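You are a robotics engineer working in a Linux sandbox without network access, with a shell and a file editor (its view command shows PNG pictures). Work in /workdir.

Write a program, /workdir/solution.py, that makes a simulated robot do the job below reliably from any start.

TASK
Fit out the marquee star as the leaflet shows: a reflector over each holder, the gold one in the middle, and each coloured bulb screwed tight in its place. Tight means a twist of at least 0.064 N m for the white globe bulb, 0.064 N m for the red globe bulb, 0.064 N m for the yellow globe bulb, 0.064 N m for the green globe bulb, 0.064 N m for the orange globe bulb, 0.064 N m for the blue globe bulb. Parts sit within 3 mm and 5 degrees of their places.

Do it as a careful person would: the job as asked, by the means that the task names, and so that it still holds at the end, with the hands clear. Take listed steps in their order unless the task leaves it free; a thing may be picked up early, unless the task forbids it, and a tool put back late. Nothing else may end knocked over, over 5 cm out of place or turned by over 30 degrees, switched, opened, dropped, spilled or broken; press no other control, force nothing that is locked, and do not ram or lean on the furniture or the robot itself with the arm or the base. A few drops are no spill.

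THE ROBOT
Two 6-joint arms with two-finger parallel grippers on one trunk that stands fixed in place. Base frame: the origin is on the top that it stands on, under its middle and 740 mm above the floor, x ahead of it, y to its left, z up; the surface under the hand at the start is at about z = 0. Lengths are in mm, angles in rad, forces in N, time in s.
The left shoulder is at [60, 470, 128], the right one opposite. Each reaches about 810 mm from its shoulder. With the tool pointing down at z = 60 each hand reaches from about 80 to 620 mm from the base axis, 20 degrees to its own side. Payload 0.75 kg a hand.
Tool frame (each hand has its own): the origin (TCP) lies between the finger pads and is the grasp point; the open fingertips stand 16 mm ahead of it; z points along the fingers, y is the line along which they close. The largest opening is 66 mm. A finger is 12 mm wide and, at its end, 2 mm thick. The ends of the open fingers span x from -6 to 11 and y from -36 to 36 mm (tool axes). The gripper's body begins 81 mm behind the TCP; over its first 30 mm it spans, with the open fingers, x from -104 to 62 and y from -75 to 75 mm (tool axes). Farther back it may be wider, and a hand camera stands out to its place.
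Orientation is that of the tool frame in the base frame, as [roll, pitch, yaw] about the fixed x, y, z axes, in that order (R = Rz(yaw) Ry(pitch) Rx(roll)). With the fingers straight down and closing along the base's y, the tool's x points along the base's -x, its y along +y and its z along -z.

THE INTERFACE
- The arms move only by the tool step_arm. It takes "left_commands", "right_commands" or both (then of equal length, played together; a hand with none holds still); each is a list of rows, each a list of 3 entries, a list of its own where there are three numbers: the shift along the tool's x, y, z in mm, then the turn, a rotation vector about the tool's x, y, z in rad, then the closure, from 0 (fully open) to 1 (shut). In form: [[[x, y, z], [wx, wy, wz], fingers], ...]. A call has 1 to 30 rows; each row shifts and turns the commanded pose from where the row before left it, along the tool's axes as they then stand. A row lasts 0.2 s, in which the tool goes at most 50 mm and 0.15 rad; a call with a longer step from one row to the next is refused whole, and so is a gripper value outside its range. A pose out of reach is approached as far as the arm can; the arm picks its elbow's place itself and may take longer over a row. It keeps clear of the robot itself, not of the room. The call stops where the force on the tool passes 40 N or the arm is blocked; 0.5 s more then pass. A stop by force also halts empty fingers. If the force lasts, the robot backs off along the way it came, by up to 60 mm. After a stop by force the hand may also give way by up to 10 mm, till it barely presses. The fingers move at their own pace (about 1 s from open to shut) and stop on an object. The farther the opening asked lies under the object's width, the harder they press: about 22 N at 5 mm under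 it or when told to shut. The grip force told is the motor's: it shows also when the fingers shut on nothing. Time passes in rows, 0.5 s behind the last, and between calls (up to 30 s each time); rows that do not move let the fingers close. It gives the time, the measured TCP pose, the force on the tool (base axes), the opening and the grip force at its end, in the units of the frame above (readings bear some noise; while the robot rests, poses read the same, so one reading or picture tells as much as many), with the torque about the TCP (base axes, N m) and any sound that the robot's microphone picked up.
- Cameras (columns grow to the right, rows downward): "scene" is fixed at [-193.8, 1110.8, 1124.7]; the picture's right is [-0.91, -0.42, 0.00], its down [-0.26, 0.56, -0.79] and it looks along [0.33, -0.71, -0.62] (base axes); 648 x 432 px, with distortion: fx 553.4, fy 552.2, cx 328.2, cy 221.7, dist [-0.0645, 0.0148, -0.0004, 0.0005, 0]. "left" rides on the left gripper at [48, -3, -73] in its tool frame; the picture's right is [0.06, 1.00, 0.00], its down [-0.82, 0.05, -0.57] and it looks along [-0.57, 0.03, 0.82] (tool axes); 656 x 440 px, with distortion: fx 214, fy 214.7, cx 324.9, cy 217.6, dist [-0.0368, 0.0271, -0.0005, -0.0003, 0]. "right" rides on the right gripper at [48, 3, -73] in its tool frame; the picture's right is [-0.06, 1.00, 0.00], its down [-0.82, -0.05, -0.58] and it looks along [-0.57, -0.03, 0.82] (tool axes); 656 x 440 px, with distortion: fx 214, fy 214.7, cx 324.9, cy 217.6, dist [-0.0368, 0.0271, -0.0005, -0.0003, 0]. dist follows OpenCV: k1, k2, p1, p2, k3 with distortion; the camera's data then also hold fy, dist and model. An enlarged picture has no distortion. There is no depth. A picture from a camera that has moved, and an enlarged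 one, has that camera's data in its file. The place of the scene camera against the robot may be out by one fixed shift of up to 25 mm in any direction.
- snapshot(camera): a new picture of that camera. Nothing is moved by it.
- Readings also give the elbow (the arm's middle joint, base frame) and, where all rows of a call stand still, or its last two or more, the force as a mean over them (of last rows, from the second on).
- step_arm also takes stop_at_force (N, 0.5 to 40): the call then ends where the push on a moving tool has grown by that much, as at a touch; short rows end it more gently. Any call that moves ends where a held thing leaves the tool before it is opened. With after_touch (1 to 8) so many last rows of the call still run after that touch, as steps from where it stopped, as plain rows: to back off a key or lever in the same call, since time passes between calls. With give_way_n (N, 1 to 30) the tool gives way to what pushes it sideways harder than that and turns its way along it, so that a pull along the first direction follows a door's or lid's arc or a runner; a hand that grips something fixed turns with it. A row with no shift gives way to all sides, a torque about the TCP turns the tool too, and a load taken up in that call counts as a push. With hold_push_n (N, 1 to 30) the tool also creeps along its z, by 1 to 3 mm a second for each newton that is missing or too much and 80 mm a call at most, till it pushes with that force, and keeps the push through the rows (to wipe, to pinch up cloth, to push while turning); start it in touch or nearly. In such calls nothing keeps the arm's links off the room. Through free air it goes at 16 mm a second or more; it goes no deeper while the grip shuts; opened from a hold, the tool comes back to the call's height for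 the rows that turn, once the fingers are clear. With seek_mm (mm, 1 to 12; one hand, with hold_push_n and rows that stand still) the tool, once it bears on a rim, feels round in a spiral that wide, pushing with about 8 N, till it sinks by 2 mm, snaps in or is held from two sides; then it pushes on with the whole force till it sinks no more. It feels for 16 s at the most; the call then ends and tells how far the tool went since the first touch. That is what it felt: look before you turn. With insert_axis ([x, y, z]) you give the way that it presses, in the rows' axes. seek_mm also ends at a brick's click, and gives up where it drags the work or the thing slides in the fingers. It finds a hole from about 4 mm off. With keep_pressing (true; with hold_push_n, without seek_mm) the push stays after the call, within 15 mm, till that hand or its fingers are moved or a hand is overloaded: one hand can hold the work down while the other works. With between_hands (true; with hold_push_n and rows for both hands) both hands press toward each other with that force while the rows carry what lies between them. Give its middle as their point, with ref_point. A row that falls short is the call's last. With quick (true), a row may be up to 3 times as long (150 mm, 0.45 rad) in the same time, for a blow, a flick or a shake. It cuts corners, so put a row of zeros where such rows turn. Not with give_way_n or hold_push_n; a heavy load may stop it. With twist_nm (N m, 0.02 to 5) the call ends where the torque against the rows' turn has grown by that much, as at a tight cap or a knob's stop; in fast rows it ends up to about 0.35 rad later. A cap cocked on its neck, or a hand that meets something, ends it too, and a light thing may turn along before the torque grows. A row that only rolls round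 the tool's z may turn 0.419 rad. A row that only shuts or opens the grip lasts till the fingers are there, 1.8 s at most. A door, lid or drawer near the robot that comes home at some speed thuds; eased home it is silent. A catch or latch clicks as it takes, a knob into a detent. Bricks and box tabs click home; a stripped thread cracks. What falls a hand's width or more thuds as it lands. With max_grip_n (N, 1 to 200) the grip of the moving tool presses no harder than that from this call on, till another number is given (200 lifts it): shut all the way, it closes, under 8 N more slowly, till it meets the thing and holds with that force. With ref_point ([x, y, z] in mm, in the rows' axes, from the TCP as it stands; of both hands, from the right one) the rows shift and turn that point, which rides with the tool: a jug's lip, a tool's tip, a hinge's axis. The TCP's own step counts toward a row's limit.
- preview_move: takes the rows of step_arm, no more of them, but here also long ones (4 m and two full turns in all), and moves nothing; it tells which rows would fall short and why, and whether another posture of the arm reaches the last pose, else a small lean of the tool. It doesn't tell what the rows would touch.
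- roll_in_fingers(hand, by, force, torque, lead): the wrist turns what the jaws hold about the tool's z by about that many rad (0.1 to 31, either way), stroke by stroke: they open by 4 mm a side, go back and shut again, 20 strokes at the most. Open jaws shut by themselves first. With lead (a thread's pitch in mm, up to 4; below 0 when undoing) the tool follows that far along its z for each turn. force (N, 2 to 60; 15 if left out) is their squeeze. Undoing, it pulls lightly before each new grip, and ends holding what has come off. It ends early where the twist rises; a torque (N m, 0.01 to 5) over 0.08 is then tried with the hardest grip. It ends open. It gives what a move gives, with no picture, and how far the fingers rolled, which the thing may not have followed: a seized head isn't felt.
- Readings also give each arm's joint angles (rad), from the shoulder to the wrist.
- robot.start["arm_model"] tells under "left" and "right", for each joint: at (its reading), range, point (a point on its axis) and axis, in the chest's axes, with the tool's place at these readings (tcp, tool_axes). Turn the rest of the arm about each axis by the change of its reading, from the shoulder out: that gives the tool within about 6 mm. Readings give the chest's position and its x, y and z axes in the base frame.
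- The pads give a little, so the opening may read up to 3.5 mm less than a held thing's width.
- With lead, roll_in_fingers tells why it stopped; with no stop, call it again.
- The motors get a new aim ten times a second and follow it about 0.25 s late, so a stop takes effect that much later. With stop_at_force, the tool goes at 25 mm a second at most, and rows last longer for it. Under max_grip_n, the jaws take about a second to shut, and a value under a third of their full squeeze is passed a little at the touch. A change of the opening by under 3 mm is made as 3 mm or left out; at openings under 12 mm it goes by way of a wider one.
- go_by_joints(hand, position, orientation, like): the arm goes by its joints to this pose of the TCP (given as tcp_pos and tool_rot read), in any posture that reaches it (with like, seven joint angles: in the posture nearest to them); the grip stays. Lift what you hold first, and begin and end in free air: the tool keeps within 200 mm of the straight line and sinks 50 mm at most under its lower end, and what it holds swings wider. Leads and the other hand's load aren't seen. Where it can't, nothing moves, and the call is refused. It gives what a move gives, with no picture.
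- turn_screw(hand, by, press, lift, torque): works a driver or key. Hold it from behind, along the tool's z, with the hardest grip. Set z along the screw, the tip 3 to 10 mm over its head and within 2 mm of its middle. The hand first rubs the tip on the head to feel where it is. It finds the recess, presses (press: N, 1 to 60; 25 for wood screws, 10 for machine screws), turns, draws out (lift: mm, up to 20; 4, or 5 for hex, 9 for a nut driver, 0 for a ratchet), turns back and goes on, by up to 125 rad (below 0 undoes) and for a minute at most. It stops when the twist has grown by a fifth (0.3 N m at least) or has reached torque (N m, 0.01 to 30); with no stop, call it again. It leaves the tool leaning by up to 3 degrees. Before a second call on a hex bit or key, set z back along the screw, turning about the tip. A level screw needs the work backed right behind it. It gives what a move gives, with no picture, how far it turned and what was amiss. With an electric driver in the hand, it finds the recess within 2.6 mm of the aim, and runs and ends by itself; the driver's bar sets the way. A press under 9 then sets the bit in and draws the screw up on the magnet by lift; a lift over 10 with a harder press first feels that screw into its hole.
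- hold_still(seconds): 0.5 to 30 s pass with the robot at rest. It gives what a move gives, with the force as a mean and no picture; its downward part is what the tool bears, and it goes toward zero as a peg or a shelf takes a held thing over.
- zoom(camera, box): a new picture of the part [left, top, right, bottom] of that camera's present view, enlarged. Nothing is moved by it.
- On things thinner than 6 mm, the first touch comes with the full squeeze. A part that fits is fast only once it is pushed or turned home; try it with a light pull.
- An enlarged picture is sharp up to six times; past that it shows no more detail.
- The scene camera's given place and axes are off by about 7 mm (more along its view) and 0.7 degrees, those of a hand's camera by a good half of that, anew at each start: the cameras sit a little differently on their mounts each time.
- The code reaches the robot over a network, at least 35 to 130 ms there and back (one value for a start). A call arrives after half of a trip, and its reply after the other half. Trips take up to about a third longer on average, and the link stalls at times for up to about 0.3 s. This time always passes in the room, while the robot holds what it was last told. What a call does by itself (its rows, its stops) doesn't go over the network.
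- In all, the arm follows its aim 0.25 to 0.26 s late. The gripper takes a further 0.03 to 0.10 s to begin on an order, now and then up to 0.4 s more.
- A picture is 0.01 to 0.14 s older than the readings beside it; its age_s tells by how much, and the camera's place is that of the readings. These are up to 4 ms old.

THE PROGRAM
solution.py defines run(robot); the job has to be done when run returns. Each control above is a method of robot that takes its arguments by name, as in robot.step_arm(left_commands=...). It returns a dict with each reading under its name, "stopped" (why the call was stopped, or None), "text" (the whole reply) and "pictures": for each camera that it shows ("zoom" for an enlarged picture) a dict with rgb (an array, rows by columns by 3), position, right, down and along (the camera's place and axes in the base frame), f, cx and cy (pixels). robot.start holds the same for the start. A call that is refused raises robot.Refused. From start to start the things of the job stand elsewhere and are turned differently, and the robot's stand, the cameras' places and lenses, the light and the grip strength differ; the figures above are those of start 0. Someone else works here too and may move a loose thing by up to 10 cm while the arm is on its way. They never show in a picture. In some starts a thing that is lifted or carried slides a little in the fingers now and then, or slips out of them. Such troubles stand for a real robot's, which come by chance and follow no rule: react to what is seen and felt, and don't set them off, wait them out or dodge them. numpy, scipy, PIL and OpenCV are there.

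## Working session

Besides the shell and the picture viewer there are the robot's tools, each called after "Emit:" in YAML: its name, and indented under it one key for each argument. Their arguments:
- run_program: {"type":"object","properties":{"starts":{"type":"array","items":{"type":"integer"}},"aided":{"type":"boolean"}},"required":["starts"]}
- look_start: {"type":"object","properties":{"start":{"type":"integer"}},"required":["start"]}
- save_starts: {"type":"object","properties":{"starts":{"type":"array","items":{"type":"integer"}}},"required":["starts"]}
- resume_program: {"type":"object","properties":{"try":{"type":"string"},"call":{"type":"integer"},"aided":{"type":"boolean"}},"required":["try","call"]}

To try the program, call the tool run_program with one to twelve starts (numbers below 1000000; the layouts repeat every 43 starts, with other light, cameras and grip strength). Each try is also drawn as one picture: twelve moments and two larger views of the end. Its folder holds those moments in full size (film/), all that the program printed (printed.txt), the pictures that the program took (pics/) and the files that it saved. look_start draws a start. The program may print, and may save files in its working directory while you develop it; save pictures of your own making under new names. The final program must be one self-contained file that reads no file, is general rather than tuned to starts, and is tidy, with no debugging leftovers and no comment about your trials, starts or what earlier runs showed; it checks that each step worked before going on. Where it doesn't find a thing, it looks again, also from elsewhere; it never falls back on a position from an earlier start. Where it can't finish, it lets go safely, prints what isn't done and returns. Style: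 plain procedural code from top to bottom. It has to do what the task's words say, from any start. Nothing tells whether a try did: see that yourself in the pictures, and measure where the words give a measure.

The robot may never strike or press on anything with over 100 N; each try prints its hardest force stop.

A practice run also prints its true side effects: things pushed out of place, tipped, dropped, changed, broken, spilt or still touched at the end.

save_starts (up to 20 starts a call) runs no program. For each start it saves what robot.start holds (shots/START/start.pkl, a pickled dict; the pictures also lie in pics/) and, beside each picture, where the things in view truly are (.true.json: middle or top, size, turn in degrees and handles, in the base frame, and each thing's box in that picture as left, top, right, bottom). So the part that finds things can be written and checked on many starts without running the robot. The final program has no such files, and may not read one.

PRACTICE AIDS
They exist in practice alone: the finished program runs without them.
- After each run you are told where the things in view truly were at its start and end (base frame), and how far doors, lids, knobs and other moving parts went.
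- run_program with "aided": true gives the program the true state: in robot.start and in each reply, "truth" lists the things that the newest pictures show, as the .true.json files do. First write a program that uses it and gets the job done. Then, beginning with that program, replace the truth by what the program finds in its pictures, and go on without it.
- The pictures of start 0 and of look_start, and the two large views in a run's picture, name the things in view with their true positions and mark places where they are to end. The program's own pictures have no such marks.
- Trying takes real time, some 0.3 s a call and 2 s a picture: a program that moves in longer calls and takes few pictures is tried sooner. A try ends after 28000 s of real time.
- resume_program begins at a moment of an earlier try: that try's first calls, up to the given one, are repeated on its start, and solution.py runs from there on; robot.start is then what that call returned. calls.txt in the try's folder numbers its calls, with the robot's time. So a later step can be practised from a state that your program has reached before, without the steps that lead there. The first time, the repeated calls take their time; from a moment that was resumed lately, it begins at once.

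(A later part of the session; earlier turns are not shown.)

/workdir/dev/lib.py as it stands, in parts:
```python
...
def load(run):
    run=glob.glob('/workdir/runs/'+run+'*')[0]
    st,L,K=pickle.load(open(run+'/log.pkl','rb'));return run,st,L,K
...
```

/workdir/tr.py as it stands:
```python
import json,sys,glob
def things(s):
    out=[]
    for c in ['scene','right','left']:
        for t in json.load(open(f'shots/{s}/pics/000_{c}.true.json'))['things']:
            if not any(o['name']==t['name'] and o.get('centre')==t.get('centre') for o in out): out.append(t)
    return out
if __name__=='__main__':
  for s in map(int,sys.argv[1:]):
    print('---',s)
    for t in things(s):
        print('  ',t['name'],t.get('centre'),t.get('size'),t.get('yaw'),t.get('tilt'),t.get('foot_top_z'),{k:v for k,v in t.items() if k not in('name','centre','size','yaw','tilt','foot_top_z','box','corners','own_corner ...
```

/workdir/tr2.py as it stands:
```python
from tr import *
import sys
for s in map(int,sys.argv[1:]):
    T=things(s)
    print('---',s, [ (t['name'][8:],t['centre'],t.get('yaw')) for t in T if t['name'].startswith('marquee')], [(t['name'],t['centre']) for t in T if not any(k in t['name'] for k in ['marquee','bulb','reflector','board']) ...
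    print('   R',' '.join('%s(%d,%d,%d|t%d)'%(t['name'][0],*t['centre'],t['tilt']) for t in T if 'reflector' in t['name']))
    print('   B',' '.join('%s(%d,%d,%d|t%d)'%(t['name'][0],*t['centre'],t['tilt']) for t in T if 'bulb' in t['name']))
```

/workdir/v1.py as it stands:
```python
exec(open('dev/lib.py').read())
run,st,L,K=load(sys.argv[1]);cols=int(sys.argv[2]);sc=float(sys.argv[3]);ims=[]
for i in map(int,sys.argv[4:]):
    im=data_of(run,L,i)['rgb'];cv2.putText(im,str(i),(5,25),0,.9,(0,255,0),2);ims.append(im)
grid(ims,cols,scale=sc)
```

View /workdir/start0/pics/000_scene.png

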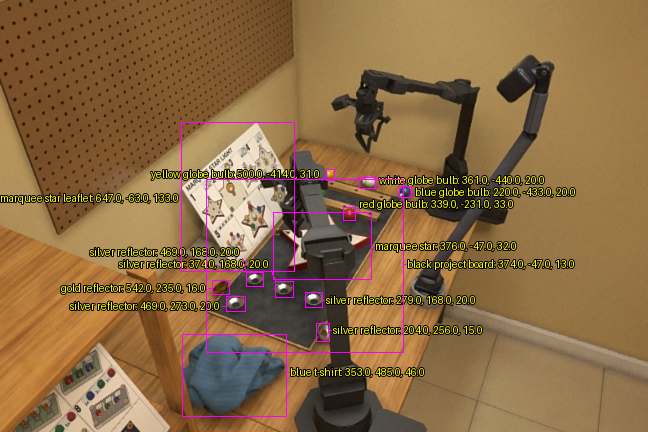

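```bash
cd /workdir && python3 tr2.py $(seq 0 29) | cut -c1-260; ls pics | head -50
```

```text
--- 0 [('star', [376.0, -47.0, 32.0], -90.0), ('star leaflet', [647.0, -63.0, 133.0], -89.0)] [('blue t-shirt', [353.0, 485.0, 46.0])]
   R g(542,235,16|t34) s(469,273,20|t0) s(279,168,20|t0) s(374,168,20|t0) s(469,168,20|t0) s(204,256,15|t29)
   B w(361,-440,20|t90) r(339,-231,33|t100) y(500,-414,31|t90) g(469,-262,42|t0) o(529,-345,31|t90) b(220,-433,20|t90)
--- 1 [('star', [376.0, -47.0, 32.0], -90.0), ('star leaflet', [644.0, -47.0, 133.0], -90.0)] []
   R g(374,273,20|t0) s(469,273,20|t0) s(307,157,20|t0) s(374,168,20|t0) s(469,168,20|t0) s(279,273,20|t0)
   B w(245,-454,20|t90) r(374,-262,42|t0) y(489,-481,17|t64) g(445,-215,31|t90) o(279,-262,42|t0) b(401,-462,20|t90)
--- 2 [('star', [376.0, -47.0, 32.0], -90.0), ('star leaflet', [649.0, -18.0, 133.0], -89.0)] [('blue t-shirt', [353.0, 484.0, 46.0])]
   R g(374,273,20|t0) s(469,273,20|t0) s(279,168,20|t0) s(374,168,20|t0) s(469,168,20|t0) s(204,250,15|t29)
   B w(378,-310,31|t90) r(374,-262,42|t0) y(525,-354,30|t90) g(469,-262,42|t0) o(279,-262,42|t0) b(308,-453,20|t90)
--- 3 [('star', [376.0, -47.0, 32.0], -90.0), ('star leaflet', [644.0, -47.0, 133.0], -90.0)] [('blue t-shirt', [353.0, 485.0, 46.0])]
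   R g(374,273,20|t0) s(543,288,16|t32) s(279,168,20|t0) s(374,168,20|t0) s(469,168,20|t0) s(279,273,20|t0)
   B w(357,-323,31|t90) r(374,-262,42|t0) y(496,-565,16|t64) g(469,-262,42|t0) o(279,-262,42|t0) b(396,-447,20|t90)
--- 4 [('star', [376.0, -47.0, 32.0], -90.0), ('star leaflet', [647.0, -35.0, 133.0], -90.0)] [('blue t-shirt', [353.0, 485.0, 46.0])]
   R g(374,273,20|t0) s(469,273,20|t0) s(211,329,15|t25) s(374,168,20|t0) s(469,168,20|t0) s(279,273,20|t0)
   B w(315,-489,16|t64) r(359,-218,28|t64) y(521,-388,30|t90) g(511,-262,33|t99) o(279,-262,42|t0) b(271,-535,17|t64)
--- 5 [('star', [376.0, -47.0, 32.0], -90.0), ('star leaflet', [644.0, -47.0, 133.0], -90.0)] [('blue t-shirt', [353.0, 485.0, 46.0])]
   R g(374,273,20|t0) s(540,308,17|t43) s(216,268,20|t0) s(374,168,20|t0) s(469,168,20|t0) s(279,273,20|t0)
   B w(438,-442,20|t90) r(360,-201,35|t129) y(512,-300,31|t90) g(469,-262,42|t0) o(279,-262,42|t0) b(277,-464,20|t90)
--- 6 [('star', [326.0, -47.0, 32.0], -90.0), ('star leaflet', [594.0, -47.0, 133.0], -90.0)] [('blue t-shirt', [302.0, 485.0, 46.0])]
   R g(324,273,20|t0) s(419,273,20|t0) s(229,168,20|t0) s(324,168,20|t0) s(419,168,20|t0) s(155,303,15|t30)
   B w(255,-451,19|t90) r(324,-262,42|t0) y(456,-401,30|t90) g(482,-155,31|t101) o(235,-190,35|t129) b(207,-461,20|t90)
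--- 7 [('star', [376.0, -47.0, 32.0], -90.0), ('star leaflet', [644.0, -47.0, 133.0], -90.0)] [('blue t-shirt', [353.0, 485.0, 46.0])]
   R g(539,325,15|t26) s(469,273,20|t0) s(204,256,15|t29) s(347,156,20|t0) s(469,168,20|t0) s(279,273,20|t0)
   B w(374,-367,42|t0) r(374,-262,42|t0) g(469,-262,42|t0) o(279,-262,42|t0) b(324,-453,20|t90)
--- 8 [('star', [376.0, -47.0, 32.0], -90.0), ('star leaflet', [644.0, -47.0, 133.0], -90.0)] [('blue t-shirt', [353.0, 485.0, 46.0])]
   R g(374,273,20|t0) s(469,273,20|t0) s(279,168,20|t0) s(355,146,20|t0) s(469,168,20|t0) s(279,273,20|t0)
   B w(407,-445,20|t90) r(374,-262,42|t0) y(500,-413,28|t64) g(469,-262,42|t0) o(279,-262,42|t0) b(306,-452,20|t90)
--- 9 [('star', [376.0, -47.0, 32.0], -90.0), ('star leaflet', [648.0, -61.0, 133.0], -91.0)] [('blue t-shirt', [353.0, 484.0, 46.0])]
   R g(374,273,20|t0) s(545,233,15|t27) s(202,250,15|t27) s(401,140,20|t0) s(469,168,20|t0) s(279,273,20|t0)
   B w(216,-477,20|t90) r(374,-262,42|t0) y(511,-405,31|t90) g(469,-262,42|t0) o(279,-262,42|t0) b(279,-367,42|t0)
--- 10 [('star', [376.0, -47.0, 32.0], -90.0), ('star leaflet', [644.0, -47.0, 133.0], -90.0)] [('blue t-shirt', [353.0, 484.0, 46.0])]
   R g(374,273,20|t0) s(469,273,20|t0) s(279,168,20|t0) s(374,168,20|t0) s(469,168,20|t0) s(279,273,20|t0)
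   B w(389,-305,31|t90) r(354,-208,31|t90) y(500,-401,30|t90) g(447,-196,35|t129) o(279,-262,42|t0) b(409,-447,20|t90)
--- 11 [('star', [376.0, -47.0, 32.0], -90.0), ('star leaflet', [648.0, -58.0, 133.0], -90.0)] [('blue t-shirt', [353.0, 485.0, 46.0])]
   R g(374,273,20|t0) s(469,273,20|t0) s(279,168,20|t0) s(394,148,20|t0) s(469,168,20|t0) s(279,273,20|t0)
   B w(381,-439,20|t90) r(374,-262,42|t0) y(591,-366,24|t129) g(524,-250,30|t90) o(279,-262,42|t0) b(279,-367,42|t0)
--- 12 [('star', [376.0, -47.0, 32.0], -90.0), ('star leaflet', [644.0, -47.0, 133.0], -90.0)] []
   R g(374,273,20|t0) s(469,273,20|t0) s(204,269,15|t29) s(374,168,20|t0) s(469,168,20|t0) s(279,273,20|t0)
   B w(436,-442,20|t90) r(374,-262,42|t0) y(518,-378,31|t90) g(469,-262,42|t0) o(311,-215,30|t90) b(296,-461,20|t90)
--- 13 [('star', [376.0, -47.0, 32.0], -90.0), ('star leaflet', [644.0, -47.0, 133.0], -90.0)] [('blue t-shirt', [353.0, 484.0, 46.0])]
   R g(374,273,20|t0) s(544,286,15|t29) s(279,168,20|t0) s(374,168,20|t0) s(469,168,20|t0) s(279,273,20|t0)
   B w(407,-447,20|t90) r(374,-262,42|t0) y(511,-333,30|t90) g(469,-262,42|t0) o(309,-221,30|t90) b(275,-449,20|t90)
--- 14 [('star', [376.0, -47.0, 32.0], -90.0), ('star leaflet', [648.0, -65.0, 133.0], -90.0)] [('blue t-shirt', [353.0, 485.0, 46.0])]
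   R g(203,304,15|t27) s(542,254,16|t34) s(290,147,20|t0) s(379,155,20|t0) s(469,168,20|t0) s(279,273,20|t0)
   B w(374,-367,42|t0) r(374,-262,42|t0) y(527,-402,31|t90) g(534,-212,31|t103) o(279,-262,42|t0) b(365,-462,20|t90)
--- 15 [('star', [376.0, -47.0, 32.0], -90.0), ('star leaflet', [644.0, -47.0, 133.0], -90.0)] [('blue t-shirt', [353.0, 484.0, 46.0])]
   R g(545,246,15|t27) s(469,273,20|t0) s(306,144,20|t0) s(374,168,20|t0) s(469,168,20|t0) s(203,305,15|t27)
   B w(374,-367,42|t0) r(374,-262,42|t0) y(511,-395,31|t92) g(469,-262,42|t0) o(279,-262,42|t0) b(288,-463,20|t90)
--- 16 [('star', [376.0, -47.0, 32.0], -90.0), ('star leaflet', [650.0, -48.0, 133.0], -90.0)] [('blue t-shirt', [353.0, 484.0, 46.0])]
   R g(374,273,20|t0) s(469,273,20|t0) s(279,168,20|t0) s(374,168,20|t0) s(469,168,20|t0) s(279,273,20|t0)
   B w(357,-304,31|t90) r(395,-225,30|t90) y(517,-367,31|t92) g(523,-254,30|t90) o(274,-229,31|t92) b(199,-452,20|t90)
--- 17 [('star', [376.0, -47.0, 32.0], -90.0), ('star leaflet', [648.0, -86.0, 133.0], -91.0)] []
   R g(374,273,20|t0) s(469,273,20|t0) s(279,168,20|t0) s(374,168,20|t0) s(495,154,20|t0) s(279,273,20|t0)
   B w(374,-367,42|t0) r(374,-262,42|t0) y(469,-367,42|t0) g(469,-262,42|t0) o(279,-262,42|t0) b(409,-439,19|t90)
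--- 18 [('star', [376.0, -47.0, 32.0], -90.0), ('star leaflet', [644.0, -47.0, 133.0], -90.0)] []
   R g(374,273,20|t0) s(469,273,20|t0) s(279,168,20|t0) s(374,168,20|t0) s(440,152,20|t0) s(279,273,20|t0)
   B w(290,-451,20|t90) r(374,-262,42|t0) y(518,-363,31|t92) g(469,-262,42|t0) o(279,-262,42|t0) b(366,-451,20|t90)
--- 19 [('star', [376.0, -47.0, 32.0], -90.0), ('star leaflet', [644.0, -47.0, 133.0], -90.0)] [('blue t-shirt', [353.0, 484.0, 46.0])]
   R g(374,273,20|t0) s(469,273,20|t0) s(279,168,20|t0) s(374,168,20|t0) s(469,168,20|t0) s(279,273,20|t0)
   B w(445,-446,20|t90) r(406,-231,32|t98) y(469,-367,42|t0) g(469,-262,42|t0) o(279,-262,42|t0) b(266,-437,20|t90)
--- 20 [('star', [376.0, -47.0, 32.0], -90.0), ('star leaflet', [644.0, -47.0, 133.0], -90.0)] []
   R g(374,273,20|t0) s(544,278,15|t29) s(279,168,20|t0) s(374,168,20|t0) s(469,148,20|t0) s(206,289,16|t34)
   B w(394,-457,20|t90) r(374,-262,42|t0) y(527,-390,30|t90) g(394,-219,27|t64) o(279,-262,42|t0) b(276,-462,20|t90)
--- 21 [('star', [376.0, -47.0, 32.0], -90.0), ('star leaflet', [644.0, -47.0, 133.0], -90.0)] []
   R g(206,261,16|t34) s(469,273,20|t0) s(279,168,20|t0) s(374,168,20|t0) s(469,168,20|t0) s(279,273,20|t0)
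   B w(249,-457,16|t64) r(374,-262,42|t0) y(520,-394,35|t129) g(460,-210,35|t129) o(279,-262,42|t0) b(325,-455,20|t90)
--- 22 [('star', [376.0, -47.0, 32.0], -90.0), ('star leaflet', [644.0, -47.0, 133.0], -90.0)] [('blue t-shirt', [353.0, 484.0, 46.0])]
   R g(374,273,20|t0) s(469,273,20|t0) s(279,168,20|t0) s(374,168,20|t0) s(472,139,20|t0) s(279,273,20|t0)
   B w(374,-367,42|t0) r(335,-226,31|t90) y(521,-352,31|t90) g(468,-225,30|t90) o(279,-262,42|t0) b(256,-447,20|t90)
--- 23 [('star', [376.0, -47.0, 32.0], -90.0), ('star leaflet', [648.0, -8.0, 133.0], -91.0)] []
   R g(374,273,20|t0) s(469,273,20|t0) s(290,149,20|t0) s(374,168,20|t0) s(469,168,20|t0) s(279,273,20|t0)
   B w(436,-541,17|t64) r(374,-262,42|t0) y(575,-348,16|t64) g(456,-190,35|t129) o(514,-299,30|t90) b(282,-437,20|t90)
--- 24 [('star', [376.0, -47.0, 32.0], -90.0), ('star leaflet', [644.0, -47.0, 133.0], -90.0)] []
   R g(374,273,20|t0) s(469,273,20|t0) s(279,168,20|t0) s(374,168,20|t0) s(469,168,20|t0) s(544,286,15|t29)
   B w(385,-436,20|t90) r(374,-262,42|t0) y(494,-403,31|t92) g(469,-262,42|t0) o(295,-227,31|t91) b(248,-449,20|t90)
--- 25 [('star', [376.0, -47.0, 32.0], -90.0), ('star leaflet', [652.0, -25.0, 133.0], -90.0)] [('blue t-shirt', [353.0, 485.0, 46.0])]
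   R g(542,248,16|t35) s(469,273,20|t0) s(279,168,20|t0) s(374,168,20|t0) s(469,168,20|t0) s(279,273,20|t0)
   B w(374,-367,42|t0) r(351,-208,31|t90) y(490,-315,31|t90) g(490,-228,27|t64) o(279,-262,42|t0) b(444,-445,20|t90)
--- 26 [('star', [376.0, -47.0, 32.0], -90.0), ('star leaflet', [649.0, -34.0, 133.0], -89.0)] [('blue t-shirt', [353.0, 484.0, 46.0])]
   R g(374,273,20|t0) s(544,260,15|t31) s(280,153,20|t0) s(374,168,20|t0) s(469,168,20|t0) s(279,273,20|t0)
   B w(214,-444,20|t90) r(377,-218,35|t129) y(515,-340,30|t90) g(461,-208,31|t90) o(279,-262,42|t0) b(382,-605,20|t90)
--- 27 [('star', [376.0, -47.0, 32.0], -90.0), ('star leaflet', [644.0, -47.0, 133.0], -90.0)] []
   R g(374,273,20|t0) s(469,273,20|t0) s(279,168,20|t0) s(374,168,20|t0) s(490,147,20|t0) s(279,273,20|t0)
   B w(239,-452,20|t90) r(358,-222,30|t90) y(519,-337,31|t90) g(473,-220,35|t129) o(279,-262,42|t0) b(431,-454,20|t90)
--- 28 [('star', [376.0, -47.0, 32.0], -90.0), ('star leaflet', [644.0, -47.0, 133.0], -90.0)] [('blue t-shirt', [353.0, 485.0, 46.0])]
   R g(542,281,16|t35) s(469,273,20|t0) s(279,168,20|t0) s(374,168,20|t0) s(469,168,20|t0) s(279,273,20|t0)
   B w(374,-367,42|t0) r(374,-262,42|t0) y(514,-401,31|t90) g(469,-262,42|t0) o(279,-262,42|t0) b(357,-463,20|t90)
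--- 29 [('star', [376.0, -47.0, 32.0], -90.0), ('star leaflet', [651.0, -56.0, 133.0], -91.0)] [('blue t-shirt', [353.0, 484.0, 46.0])]
   R g(533,227,20|t0) s(469,273,20|t0) s(279,168,20|t0) s(374,168,20|t0) s(469,168,20|t0) s(209,332,14|t24)
   B w(223,-434,20|t90) r(374,-262,42|t0) y(469,-367,42|t0) g(469,-262,42|t0) o(561,-418,17|t64) b(279,-367,42|t0)
m.png
scenes0.png
scenes1.png
scenes2.png
```

```bash
cd /workdir && cat runs/013_start17/out.txt | cut -c1-220 | head -70; python3 - <<'E'
exec(open('dev/lib.py').read())
run,st,L,K=load('016_start5')
print([i for i,l in enumerate(L) if l[0] in('snapshot','zoom')])
print([(i,l[0],round(l[2]['time'],1) if 'time' in l[2] else None) for i,l in enumerate(L)])
E
```

```text
[13 12] mount True
[13 12] star True
[23 22] mount True
[23 22] world [357.76 -45.09   0.01 379.29 -45.41   0.01]
[24 22] STOPPED step_arm stopped in row 26 (right hand): the force on the tool passed its limit at 53 N (the readings are from after the stop); the commanded pose is now the measured one
[27 30] refl [[ -0.01   0.     1.  ]
 [375.77 274.51  28.95]] 0.9772727272727273
[32 34] down tcp [376.45 273.87  35.56] miss [0.11 0.16 1.86] F [ 0.8 -1.3  2.8] T [ 0.11  0.15 -0.03] w 66.0 0.0
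[32 34] settled tcp [376.45 273.87  35.56] miss [0.11 0.16 1.86] F [ 0.8 -1.3  2.8] T [ 0.11  0.15 -0.03] w 66.0 0.0
[33 36] grip tcp [375.64 274.17  33.65] miss [ 0.92 -0.15  3.76] F [-1.9 -1.2  3.6] T [-0.04 -0.14  0.01] w 49.5 9.1
[33 36] grip [[-0.19 -0.   -0.98]
 [ 1.02  0.36  4.59]]
[34 38] lift tcp [376.86 274.05  96.95] miss  F [ 1.4  0.7 -3.9] T [-0.15 -0.11  0.  ] w 49.5 9.7
[36 38] grip [[-11.4   -0.17 -56.15]
 [  1.77  -0.02   5.36]] [110 122]
[39 41] grip [[-11.24  -0.19 -56.19]
 [  1.59  -0.     5.61]] [118 122]
[42 42] grip [[-11.34  -0.17 -56.17]
 [  1.63  -0.01   5.58]] [118 122]
[42 42] CHECKPOINT hover after call 42
[42 42] hover tcp [355.97 -46.2   57.31] miss [ 1.79  1.11 -2.61] F [ 0.6 -1.5  1.2] T [0.14 0.07 0.  ] w 49.5 9.2
[43 43] hover tcp [357.18 -45.37  55.98] miss [ 0.58  0.28 -1.28] F [-2.4  4.1 -3.6] T [-0.17 -0.08 -0.03] w 49.5 9.4
[44 44] hover tcp [357.63 -45.84  56.68] miss [ 0.13  0.75 -1.98] F [ 3.  -6.4  0.1] T [0.15 0.12 0.02] w 49.5 9.5
[45 45] hover tcp [358.77 -44.99  52.12] miss [-1.02 -0.1   2.58] F [ 6.4 -9.9  0.5] T [0.14 0.14 0.01] w 49.5 9.0
[46 46] hover tcp [358.   -46.23  57.28] miss [-0.25  1.15 -2.58] F [-1.8  3.9 -3.3] T [-0.14 -0.15  0.  ] w 49.5 9.4
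[49 46] watch hover 48
[51 46] grip [[-11.39  -0.18 -56.16]
 [  1.66  -0.02   5.54]] [118 122]
[52 48] down-2 tcp [357.3  -45.01  50.54] miss [ 0.49 -0.11 -0.87] F [  5.9 -10.5   0.9] T [ 0.15  0.11 -0.01] w 49.5 9.9
[53 49] down-7 tcp [357.59 -44.62  43.88] miss [ 0.2  -0.5   0.79] F [ 1.1 -1.5  2.4] T [0.14 0.11 0.03] w 49.5 9.6
[54 49] down-12 tcp [357.42 -44.51  39.24] miss [ 0.36 -0.62  0.43] F [ 1.5 -2.1  3.2] T [ 0.14  0.07 -0.02] w 49.5 9.6
[56 49] watch down 55
[58 49] grip [[-11.15  -0.23 -56.21]
 [  1.69  -0.01   5.51]] [107 122]
[59 51] open tcp [357.56 -44.81  61.24] miss  F [-3.   4.5 -2.3] T [-0.17 -0.06  0.  ] w 59.5 0.0
[61 51] watch open 60
[64 53] seated [[-0.   -0.    1.  ]
 [-0.1  -0.06  1.21]] [117 136]
[66 60] STOPPED step_arm stopped in row 8 (left hand): the force on the tool passed its limit at 51 N (the readings are from after the stop); the commanded pose is now the measured one
[69 68] globe [ 381.66 -363.82   51.03] [ 382.39 -365.2    26.  ]
[73 72] down tcp [ 383.34 -366.22   53.87] miss [-0.95  1.03 -0.47] F [0.9 0.1 3.1] T [-0.09  0.17  0.03] w 66.0 0.0
[78 75] settled tcp [ 381.21 -366.02   53.07] miss [1.18 0.82 0.33] F [-6.1 -1.3 -1.1] T [ 0.03 -0.14  0.  ] w 66.0 0.0
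[79 78] grip tcp [ 382.59 -365.18   52.45] miss [-0.2  -0.02  0.95] F [-2.4 -1.1  0.5] T [-0.02 -0.15  0.01] w 38.1 7.4
[81 78] globe in hand [0.25 0.03 1.18] 0.9696969696969697 world [ 382.43 -365.37   51.32]
[81 78] axis [ 0.08 -0.31 57.3 ]
[82 79] lift tcp [ 382.87 -364.17  102.4 ] miss  F [ 1.1 -0.2 -4.1] T [ 0.06 -0.15  0.  ] w 38.1 7.3
[84 79] globe in hand [0.26 0.02 1.15] 1.0 world [ 382.49 -363.82  101.21]
[87 82] globe in hand [0.31 0.04 1.12] 1.0 world [351.48 -48.93 110.88]
[90 84] globe in hand [0.31 0.01 1.19] 0.8484848484848485 world [358.49 -47.38  91.9 ]
[91 84] hover tcp [358.23 -45.18  55.71] miss [-0.48  0.09 -0.01] F [-6.1 -7.5 -0.8] T [-0.06  0.02  0.  ] w 38.1 6.9
[93 84] watch hover 92
[93 84] CHECKPOINT bulb after call 93
[94 86] down-1 tcp [357.45 -46.21  50.33] miss [0.31 1.12 0.37] F [1.1 2.6 2.6] T [-0.06  0.09  0.04] w 38.2 7.1
[96 86] watch down 95
[97 87] down-5 tcp [358.1  -45.3   47.58] miss [-0.34  0.21 -0.88] F [4.  2.8 9.5] T [-0.14  0.09 -0.07] w 38.2 7.1
[99 87] watch down 98
[100 88] down-9 tcp [358.41 -45.61  45.88] miss [-0.65  0.52 -3.18] F [2.4 0.2 3.5] T [0.   0.28 0.  ] w 37.6 2.5
[102 88] watch down 101
[103 88] down-13 tcp [358.27 -45.64  44.99] miss [-0.51  0.55 -6.29] F [-0.3 -1.7 11.9] T [-0.12  0.12  0.03] w 36.6 8.3
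[105 88] watch down 104
[107 88] globe in hand [ 0.29 -0.05 -2.73] 0.9333333333333333 world [358.34 -45.52  84.84]
[108 88] STOPPED roll_in_fingers the arm has no room for the strokes
[108 125] time: 125.2
left_tcp_pos: [319.5, 42.7, 148.9]
left_tool_rot: [-0.276, -1.333, 2.157]
left_ft_force: [0.7, -0.3, 0.2]
left_torque: [-0.02, 0.01, -0.05]
left_grip_width: 59.5
left_grasp_force: 0.1
left_joint angles: [0.876, 0.445, 0.0, 2.241, 2.752, 1.379, 0.105]
[5, 7, 9, 11, 13, 16, 18, 20, 23, 25, 27, 30, 32, 34, 36, 38, 40]
[(0, 'go_by_joints', 0.8), (1, 'go_by_joints', 1.7), (2, 'step_arm', 4.1), (3, 'step_arm', 6.1), (4, 'step_arm', 7.5), (5, 'snapshot', None), (6, 'step_arm', 9.5), (7, 'snapshot', None), (8, 'step_arm', 11.5), (9, 'snapshot', None), (10, 'step_arm', 13.6), (11, 'snapshot', None), (12, 'step_arm', 16.5), (13, 'snapshot', None), (14, 'step_arm', 21.1), (15, 'step_arm', 22.6), (16, 'snapshot', None), (17, 'step_arm', 24.5), (18, 'snapshot', None), (19, 'step_arm', 26.8), (20, 'snapshot', None), (21, 'step_arm', 30.6), (22, 'step_arm', 33.3), (23, 'snapshot', None), (24, 'step_arm', 35.4), (25, 'snapshot', None), (26, 'step_arm', 37.5), (27, 'snapshot', None), (28, 'step_arm', 40.6), (29, 'step_arm', 43.3), (30, 'snapshot', None), (31, 'step_arm', 45.1), (32, 'snapshot', None), (33, 'step_arm', 47.0), (34, 'snapshot', None), (35, 'step_arm', 49.4), (36, 'snapshot', None), (37, 'step_arm', 51.3), (38, 'snapshot', None), (39, 'step_arm', 53.2), (40, 'snapshot', None), (41, 'step_arm', 56.4)]
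```

```bash
cd /workdir && python3 v1.py 016_start5 3 0.75 23 25 27 30 32 34 36 38 40
```

```text
(no output)
```

View /workdir/pics/m.png

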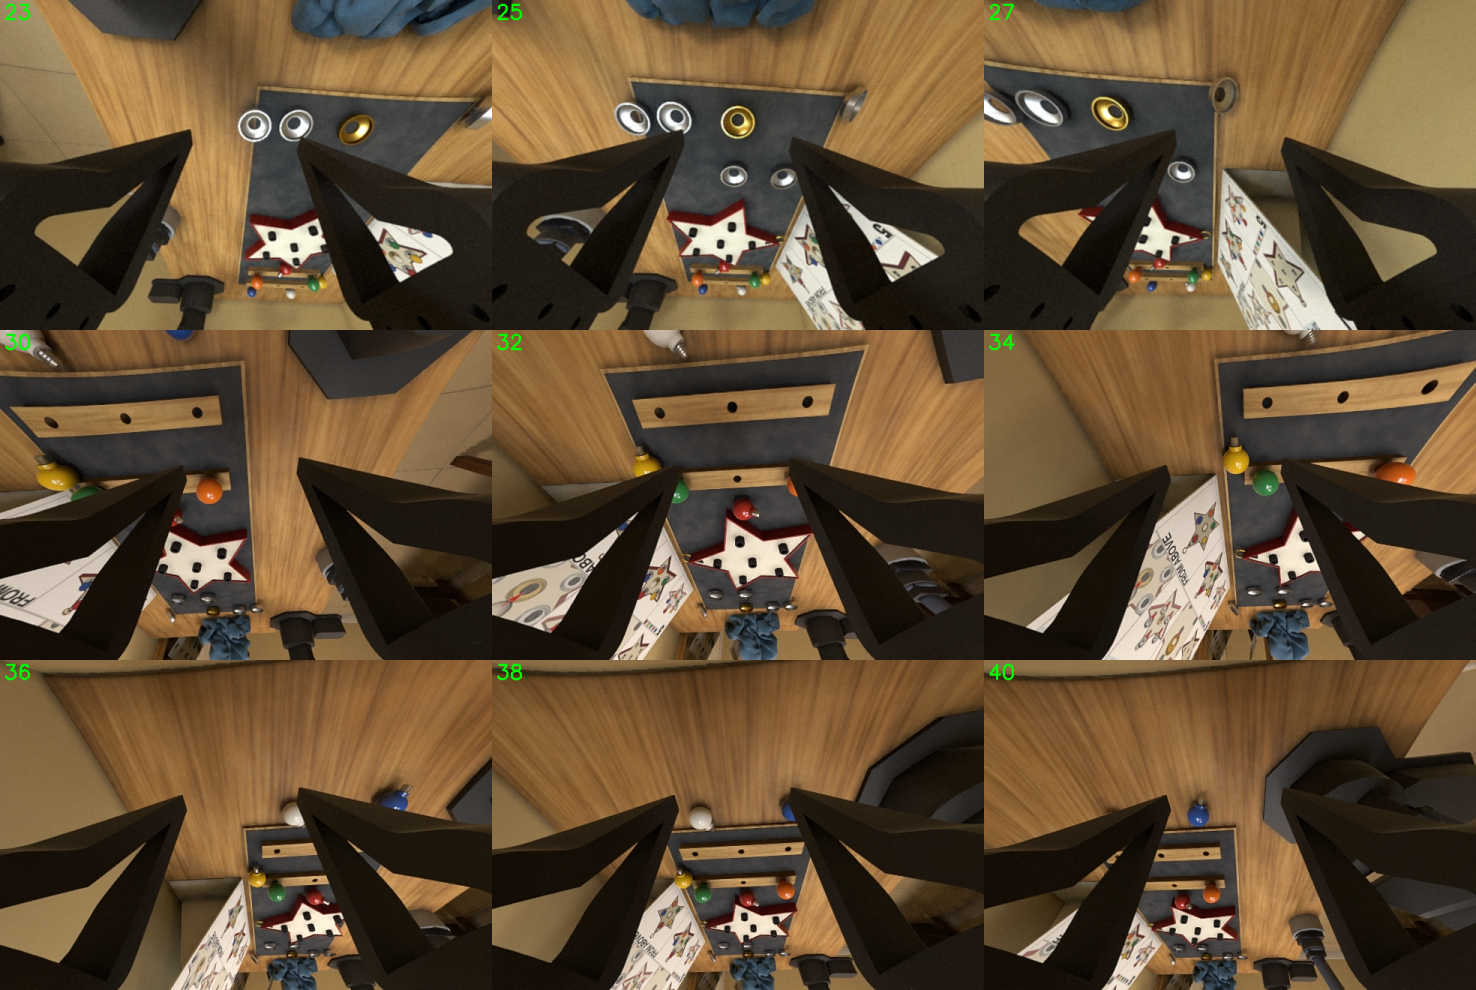

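```bash
cd /workdir && cut -c1-170 runs/014_start17/out.txt | awk 'NR%2==1' | head -60; python3 v1.py 013_start17 3 0.7 57 58 63 89 90 92 95 101 107
```

```text
[1 258] -2.500 q6 -0.401 T -0.04 w 58.0 0.1 [([351.0, -48.0, 68.0], -53.0, 0)] [([376.0, -48.0, 32.0], -90.0, 0)] []
[3 262] 0.000 q6 -0.412 T -0.03 w 38.4 4.3 [([351.0, -48.0, 68.0], -53.0, 0)] [([376.0, -48.0, 32.0], -90.0, 0)] []
[5 264] 0.010 q6 -0.400 T 0.06 w 38.4 4.2 [([351.0, -48.0, 68.0], -53.0, 0)] [([376.0, -48.0, 32.0], -90.0, 0)] []
[7 267] 0.020 q6 -0.368 T 0.08 w 38.2 3.9 [([351.0, -48.0, 68.0], -53.0, 0)] [([376.0, -48.0, 32.0], -90.0, 0)] []
[9 270] 0.030 q6 -0.319 T 0.12 w 38.2 2.9 [([351.0, -48.0, 68.0], -53.0, 0)] [([376.0, -48.0, 32.0], -90.0, 0)] []
[11 273] 0.050 q6 -0.215 T 0.12 w 38.6 3.1 [([351.0, -48.0, 68.0], -53.0, 0)] [([376.0, -48.0, 32.0], -90.0, 0)] []
[13 276] 0.100 q6 -0.019 T 0.04 w 38.8 2.0 [([351.0, -48.0, 68.0], -53.0, 0)] [([376.0, -48.0, 32.0], -90.0, 0)] []
[15 278] 0.200 q6 0.279 T 0.07 w 38.8 2.4 [([351.0, -48.0, 68.0], -53.0, 0)] [([376.0, -48.0, 32.0], -90.0, 0)] []
[18 282] 0.000 q6 0.276 T 0.01 w 54.7 0.1 [([351.0, -48.0, 68.0], -53.0, 0)] [([376.0, -48.0, 32.0], -90.0, 0)] []
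[19 284] F 4
[22 289] 0.010 q6 -0.227 T 0.09 w 38.2 3.6 [([351.0, -48.0, 68.0], -53.0, 0)] [([376.0, -48.0, 32.0], -90.0, 0)] []
[24 292] 0.010 q6 -0.213 T 0.1 w 38.4 4.2 [([351.0, -48.0, 68.0], -53.0, 0)] [([376.0, -48.0, 32.0], -90.0, 0)] []
[26 295] 0.020 q6 -0.173 T 0.11 w 38.4 4.3 [([351.0, -48.0, 68.0], -53.0, 0)] [([376.0, -48.0, 32.0], -90.0, 0)] []
[28 297] 0.050 q6 -0.089 T 0.16 w 38.6 4.7 [([351.0, -48.0, 68.0], -53.0, 0)] [([376.0, -48.0, 32.0], -90.0, 0)] []
[30 300] 0.100 q6 0.061 T 0.08 w 38.2 3.6 [([351.0, -48.0, 68.0], -53.0, 0)] [([376.0, -48.0, 32.0], -90.0, 0)] []
[32 303] 0.100 q6 0.257 T 0.14 w 38.6 5.0 [([351.0, -48.0, 68.0], -53.0, 0)] [([376.0, -48.0, 32.0], -90.0, 0)] []
[34 306] -0.020 q6 0.463 T -0.09 w 38.2 2.4 [([351.0, -48.0, 68.0], -53.0, 0)] [([376.0, -48.0, 32.0], -90.0, 0)] []
[37 310] -0.500 q6 -0.047 T 0.0 w 55.3 0.0 [([351.0, -48.0, 68.0], -53.0, 0)] [([376.0, -48.0, 32.0], -90.0, 0)] []
[39 313] 0.000 q6 -0.047 T 0.0 w 38.2 8.0 [([351.0, -48.0, 68.0], -53.0, 0)] [([376.0, -48.0, 32.0], -90.0, 0)] []
[41 316] 0.010 q6 -0.044 T 0.16 w 38.2 9.1 [([351.0, -48.0, 68.0], -53.0, 0)] [([376.0, -48.0, 32.0], -90.0, 0)] []
[43 319] 0.020 q6 -0.012 T 0.16 w 38.1 7.8 [([351.0, -48.0, 68.0], -53.0, 0)] [([376.0, -48.0, 32.0], -90.0, 0)] []
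[45 321] 0.030 q6 0.038 T 0.18 w 38.1 8.0 [([351.0, -48.0, 68.0], -53.0, 0)] [([376.0, -48.0, 32.0], -90.0, 0)] []
[47 324] 0.050 q6 0.129 T 0.24 w 38.1 7.4 [([351.0, -48.0, 68.0], -53.0, 0)] [([376.0, -48.0, 32.0], -90.0, 0)] []
[49 327] 0.100 q6 0.330 T 0.23 w 38.2 8.2 [([351.0, -48.0, 68.0], -53.0, 0)] [([376.0, -48.0, 32.0], -90.0, 0)] []
[51 330] 0.200 q6 0.630 T 0.23 w 38.2 8.4 [([351.0, -48.0, 68.0], -53.0, 0)] [([376.0, -48.0, 32.0], -90.0, 0)] []
[54 333] 0.000 q6 0.630 T -0.02 w 55.3 0.1 [([351.0, -48.0, 68.0], -53.0, 0)] [([376.0, -48.0, 32.0], -90.0, 0)] []
[55 335] F 16
[58 339] 0.010 q6 0.131 T 0.04 w 37.7 14.9 [([351.0, -48.0, 68.0], -53.0, 0)] [([376.0, -48.0, 32.0], -90.0, 0)] []
[60 342] 0.010 q6 0.134 T 0.32 w 37.7 15.4 [([351.0, -48.0, 68.0], -53.0, 0)] [([376.0, -48.0, 32.0], -90.0, 0)] []
[62 344] 0.020 q6 0.164 T 0.53 w 37.7 15.2 [([351.0, -48.0, 68.0], -53.0, 0)] [([376.0, -48.0, 32.0], -90.0, 0)] []
[64 347] 0.050 q6 0.251 T 0.47 w 38.1 16.0 [([351.0, -48.0, 68.0], -53.0, 0)] [([376.0, -48.0, 32.0], -90.0, 0)] []
[66 350] 0.100 q6 0.410 T 0.28 w 37.7 15.8 [([351.0, -48.0, 68.0], -53.0, 0)] [([376.0, -48.0, 32.0], -90.0, 0)] []
[68 353] 0.100 q6 0.595 T 0.48 w 37.9 16.2 [([351.0, -48.0, 68.0], -53.0, 0)] [([376.0, -48.0, 32.0], -90.0, 0)] []
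[70 356] -0.020 q6 0.808 T 0.03 w 37.7 16.3 [([351.0, -48.0, 68.0], -53.0, 0)] [([376.0, -48.0, 32.0], -90.0, 0)] []
[73 359] -0.500 q6 0.312 T -0.01 w 54.7 0.1 [([351.0, -48.0, 68.0], -53.0, 0)] [([376.0, -48.0, 32.0], -90.0, 0)] []
[75 362] 0.000 q6 0.312 T -0.01 w 37.7 33.6 [([352.0, -48.0, 68.0], -53.0, 0)] [([376.0, -48.0, 32.0], -90.0, 0)] []
[77 365] 0.010 q6 0.314 T 0.24 w 37.7 33.2 [([351.0, -48.0, 68.0], -53.0, 0)] [([376.0, -48.0, 32.0], -90.0, 0)] []
[79 368] 0.020 q6 0.316 T 0.56 w 37.7 33.3 [([351.0, -48.0, 68.0], -53.0, 0)] [([376.0, -48.0, 32.0], -90.0, 0)] []
[81 371] 0.030 q6 0.349 T 0.81 w 37.6 32.7 [([351.0, -48.0, 68.0], -53.0, 0)] [([376.0, -48.0, 32.0], -90.0, 0)] []
[83 373] 0.050 q6 0.456 T 0.72 w 37.2 31.9 [([351.0, -48.0, 68.0], -53.0, 0)] [([376.0, -48.0, 32.0], -90.0, 0)] []
[85 376] 0.100 q6 0.644 T 0.94 w 37.7 32.9 [([351.0, -48.0, 68.0], -53.0, 0)] [([376.0, -48.0, 32.0], -90.0, 0)] []
[87 379] 0.200 q6 0.937 T 1.0 w 37.4 32.2 [([351.0, -48.0, 68.0], -53.0, 0)] [([376.0, -48.0, 32.0], -90.0, 0)] []
[90 382] 0.000 q6 0.983 T 0.0 w 55.4 0.1 [([351.0, -48.0, 68.0], -53.0, 0)] [([376.0, -48.0, 32.0], -90.0, 0)] []
[93 388] 0.300 q6 0.738 T 0.79 w 37.7 33.2 [([351.0, -48.0, 68.0], -53.0, 0)] [([376.0, -48.0, 32.0], -90.0, 0)] []
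[95 391] 0.300 q6 1.326 T 0.93 w 37.2 32.8 [([351.0, -48.0, 68.0], -53.0, 0)] [([376.0, -48.0, 32.0], -90.0, 0)] []
[97 395] 0.300 q6 1.932 T 0.73 w 34.2 29.3 [([353.0, -53.0, 68.0], -56.0, 0)] [([377.0, -54.0, 32.0], -93.0, 0)] []
[99 396] STOPPED step_arm stopped in row 5 (right hand): the held thing left the tool; the commanded pose is now the measured one
[100 400] 0.300 q6 2.871 T 0.06 w 0.0 24.3 [([349.0, -68.0, 68.0], -53.0, 0)] [([373.0, -71.0, 32.0], -97.0, 0)] []Traceback (most recent call last):
  File "/workdir/v1.py", line 4, in <module>
    im=data_of(run,L,i)['rgb'];cv2.putText(im,str(i),(5,25),0,.9,(0,255,0),2);ims.append(im)
       ~~~~~~~^^^^^^^^^
  File "<string>", line 8, in data_of
IndexError: list index out of range
```

View /workdir/pics/m.png

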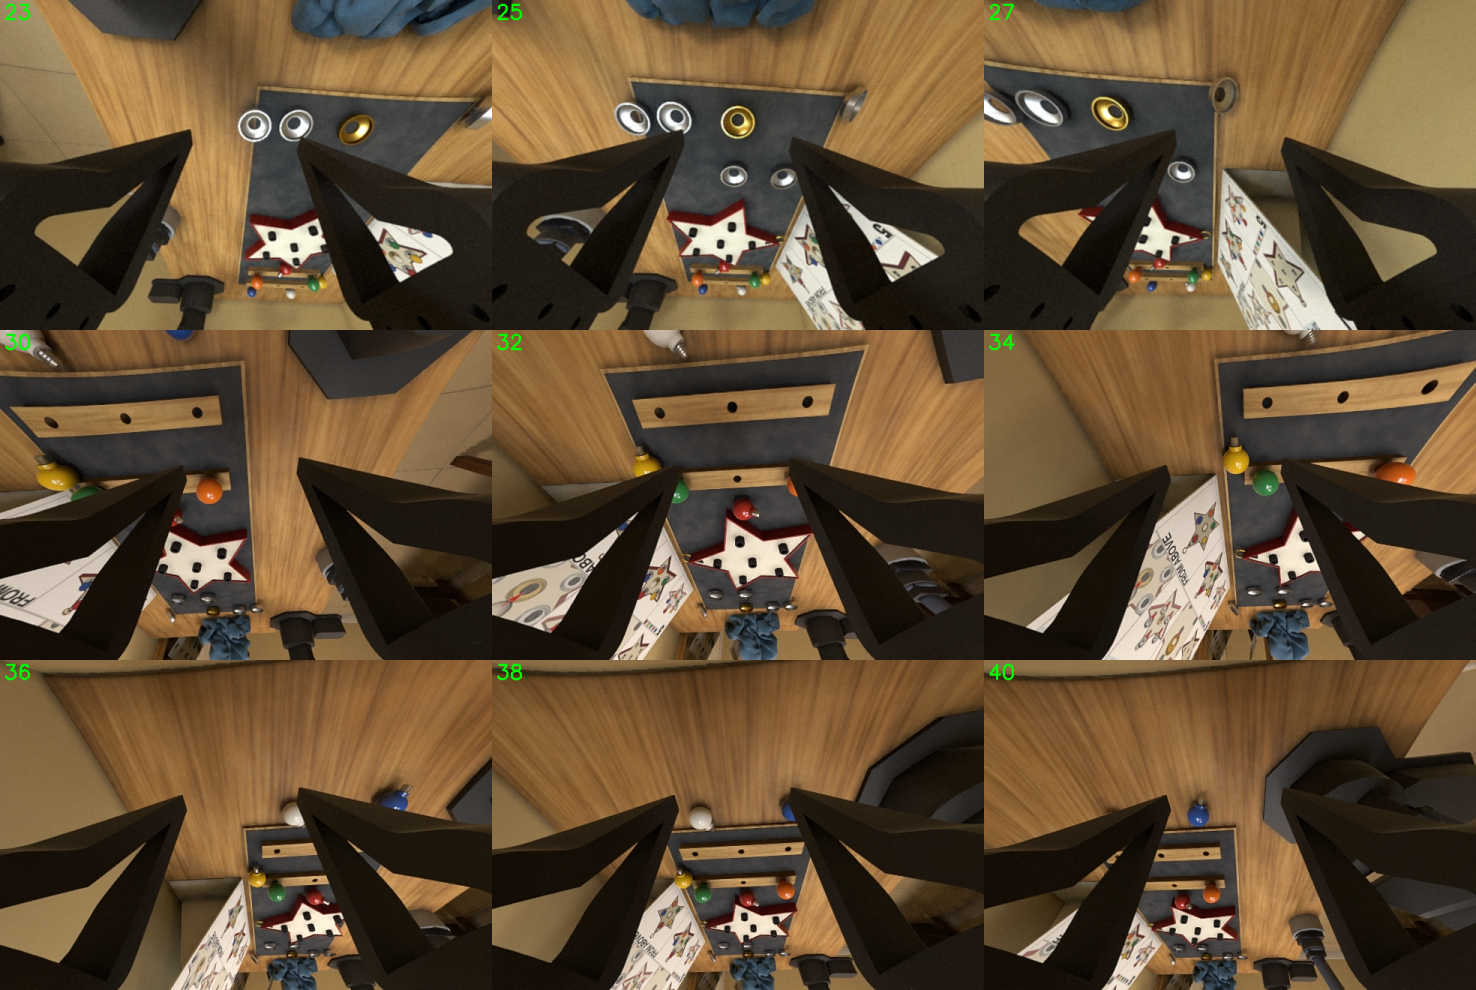

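```bash
cd /workdir && python3 v1.py 013_start17 3 0.7 49 50 63 88 89 92 95 101 106
```

```text
(no output)
```

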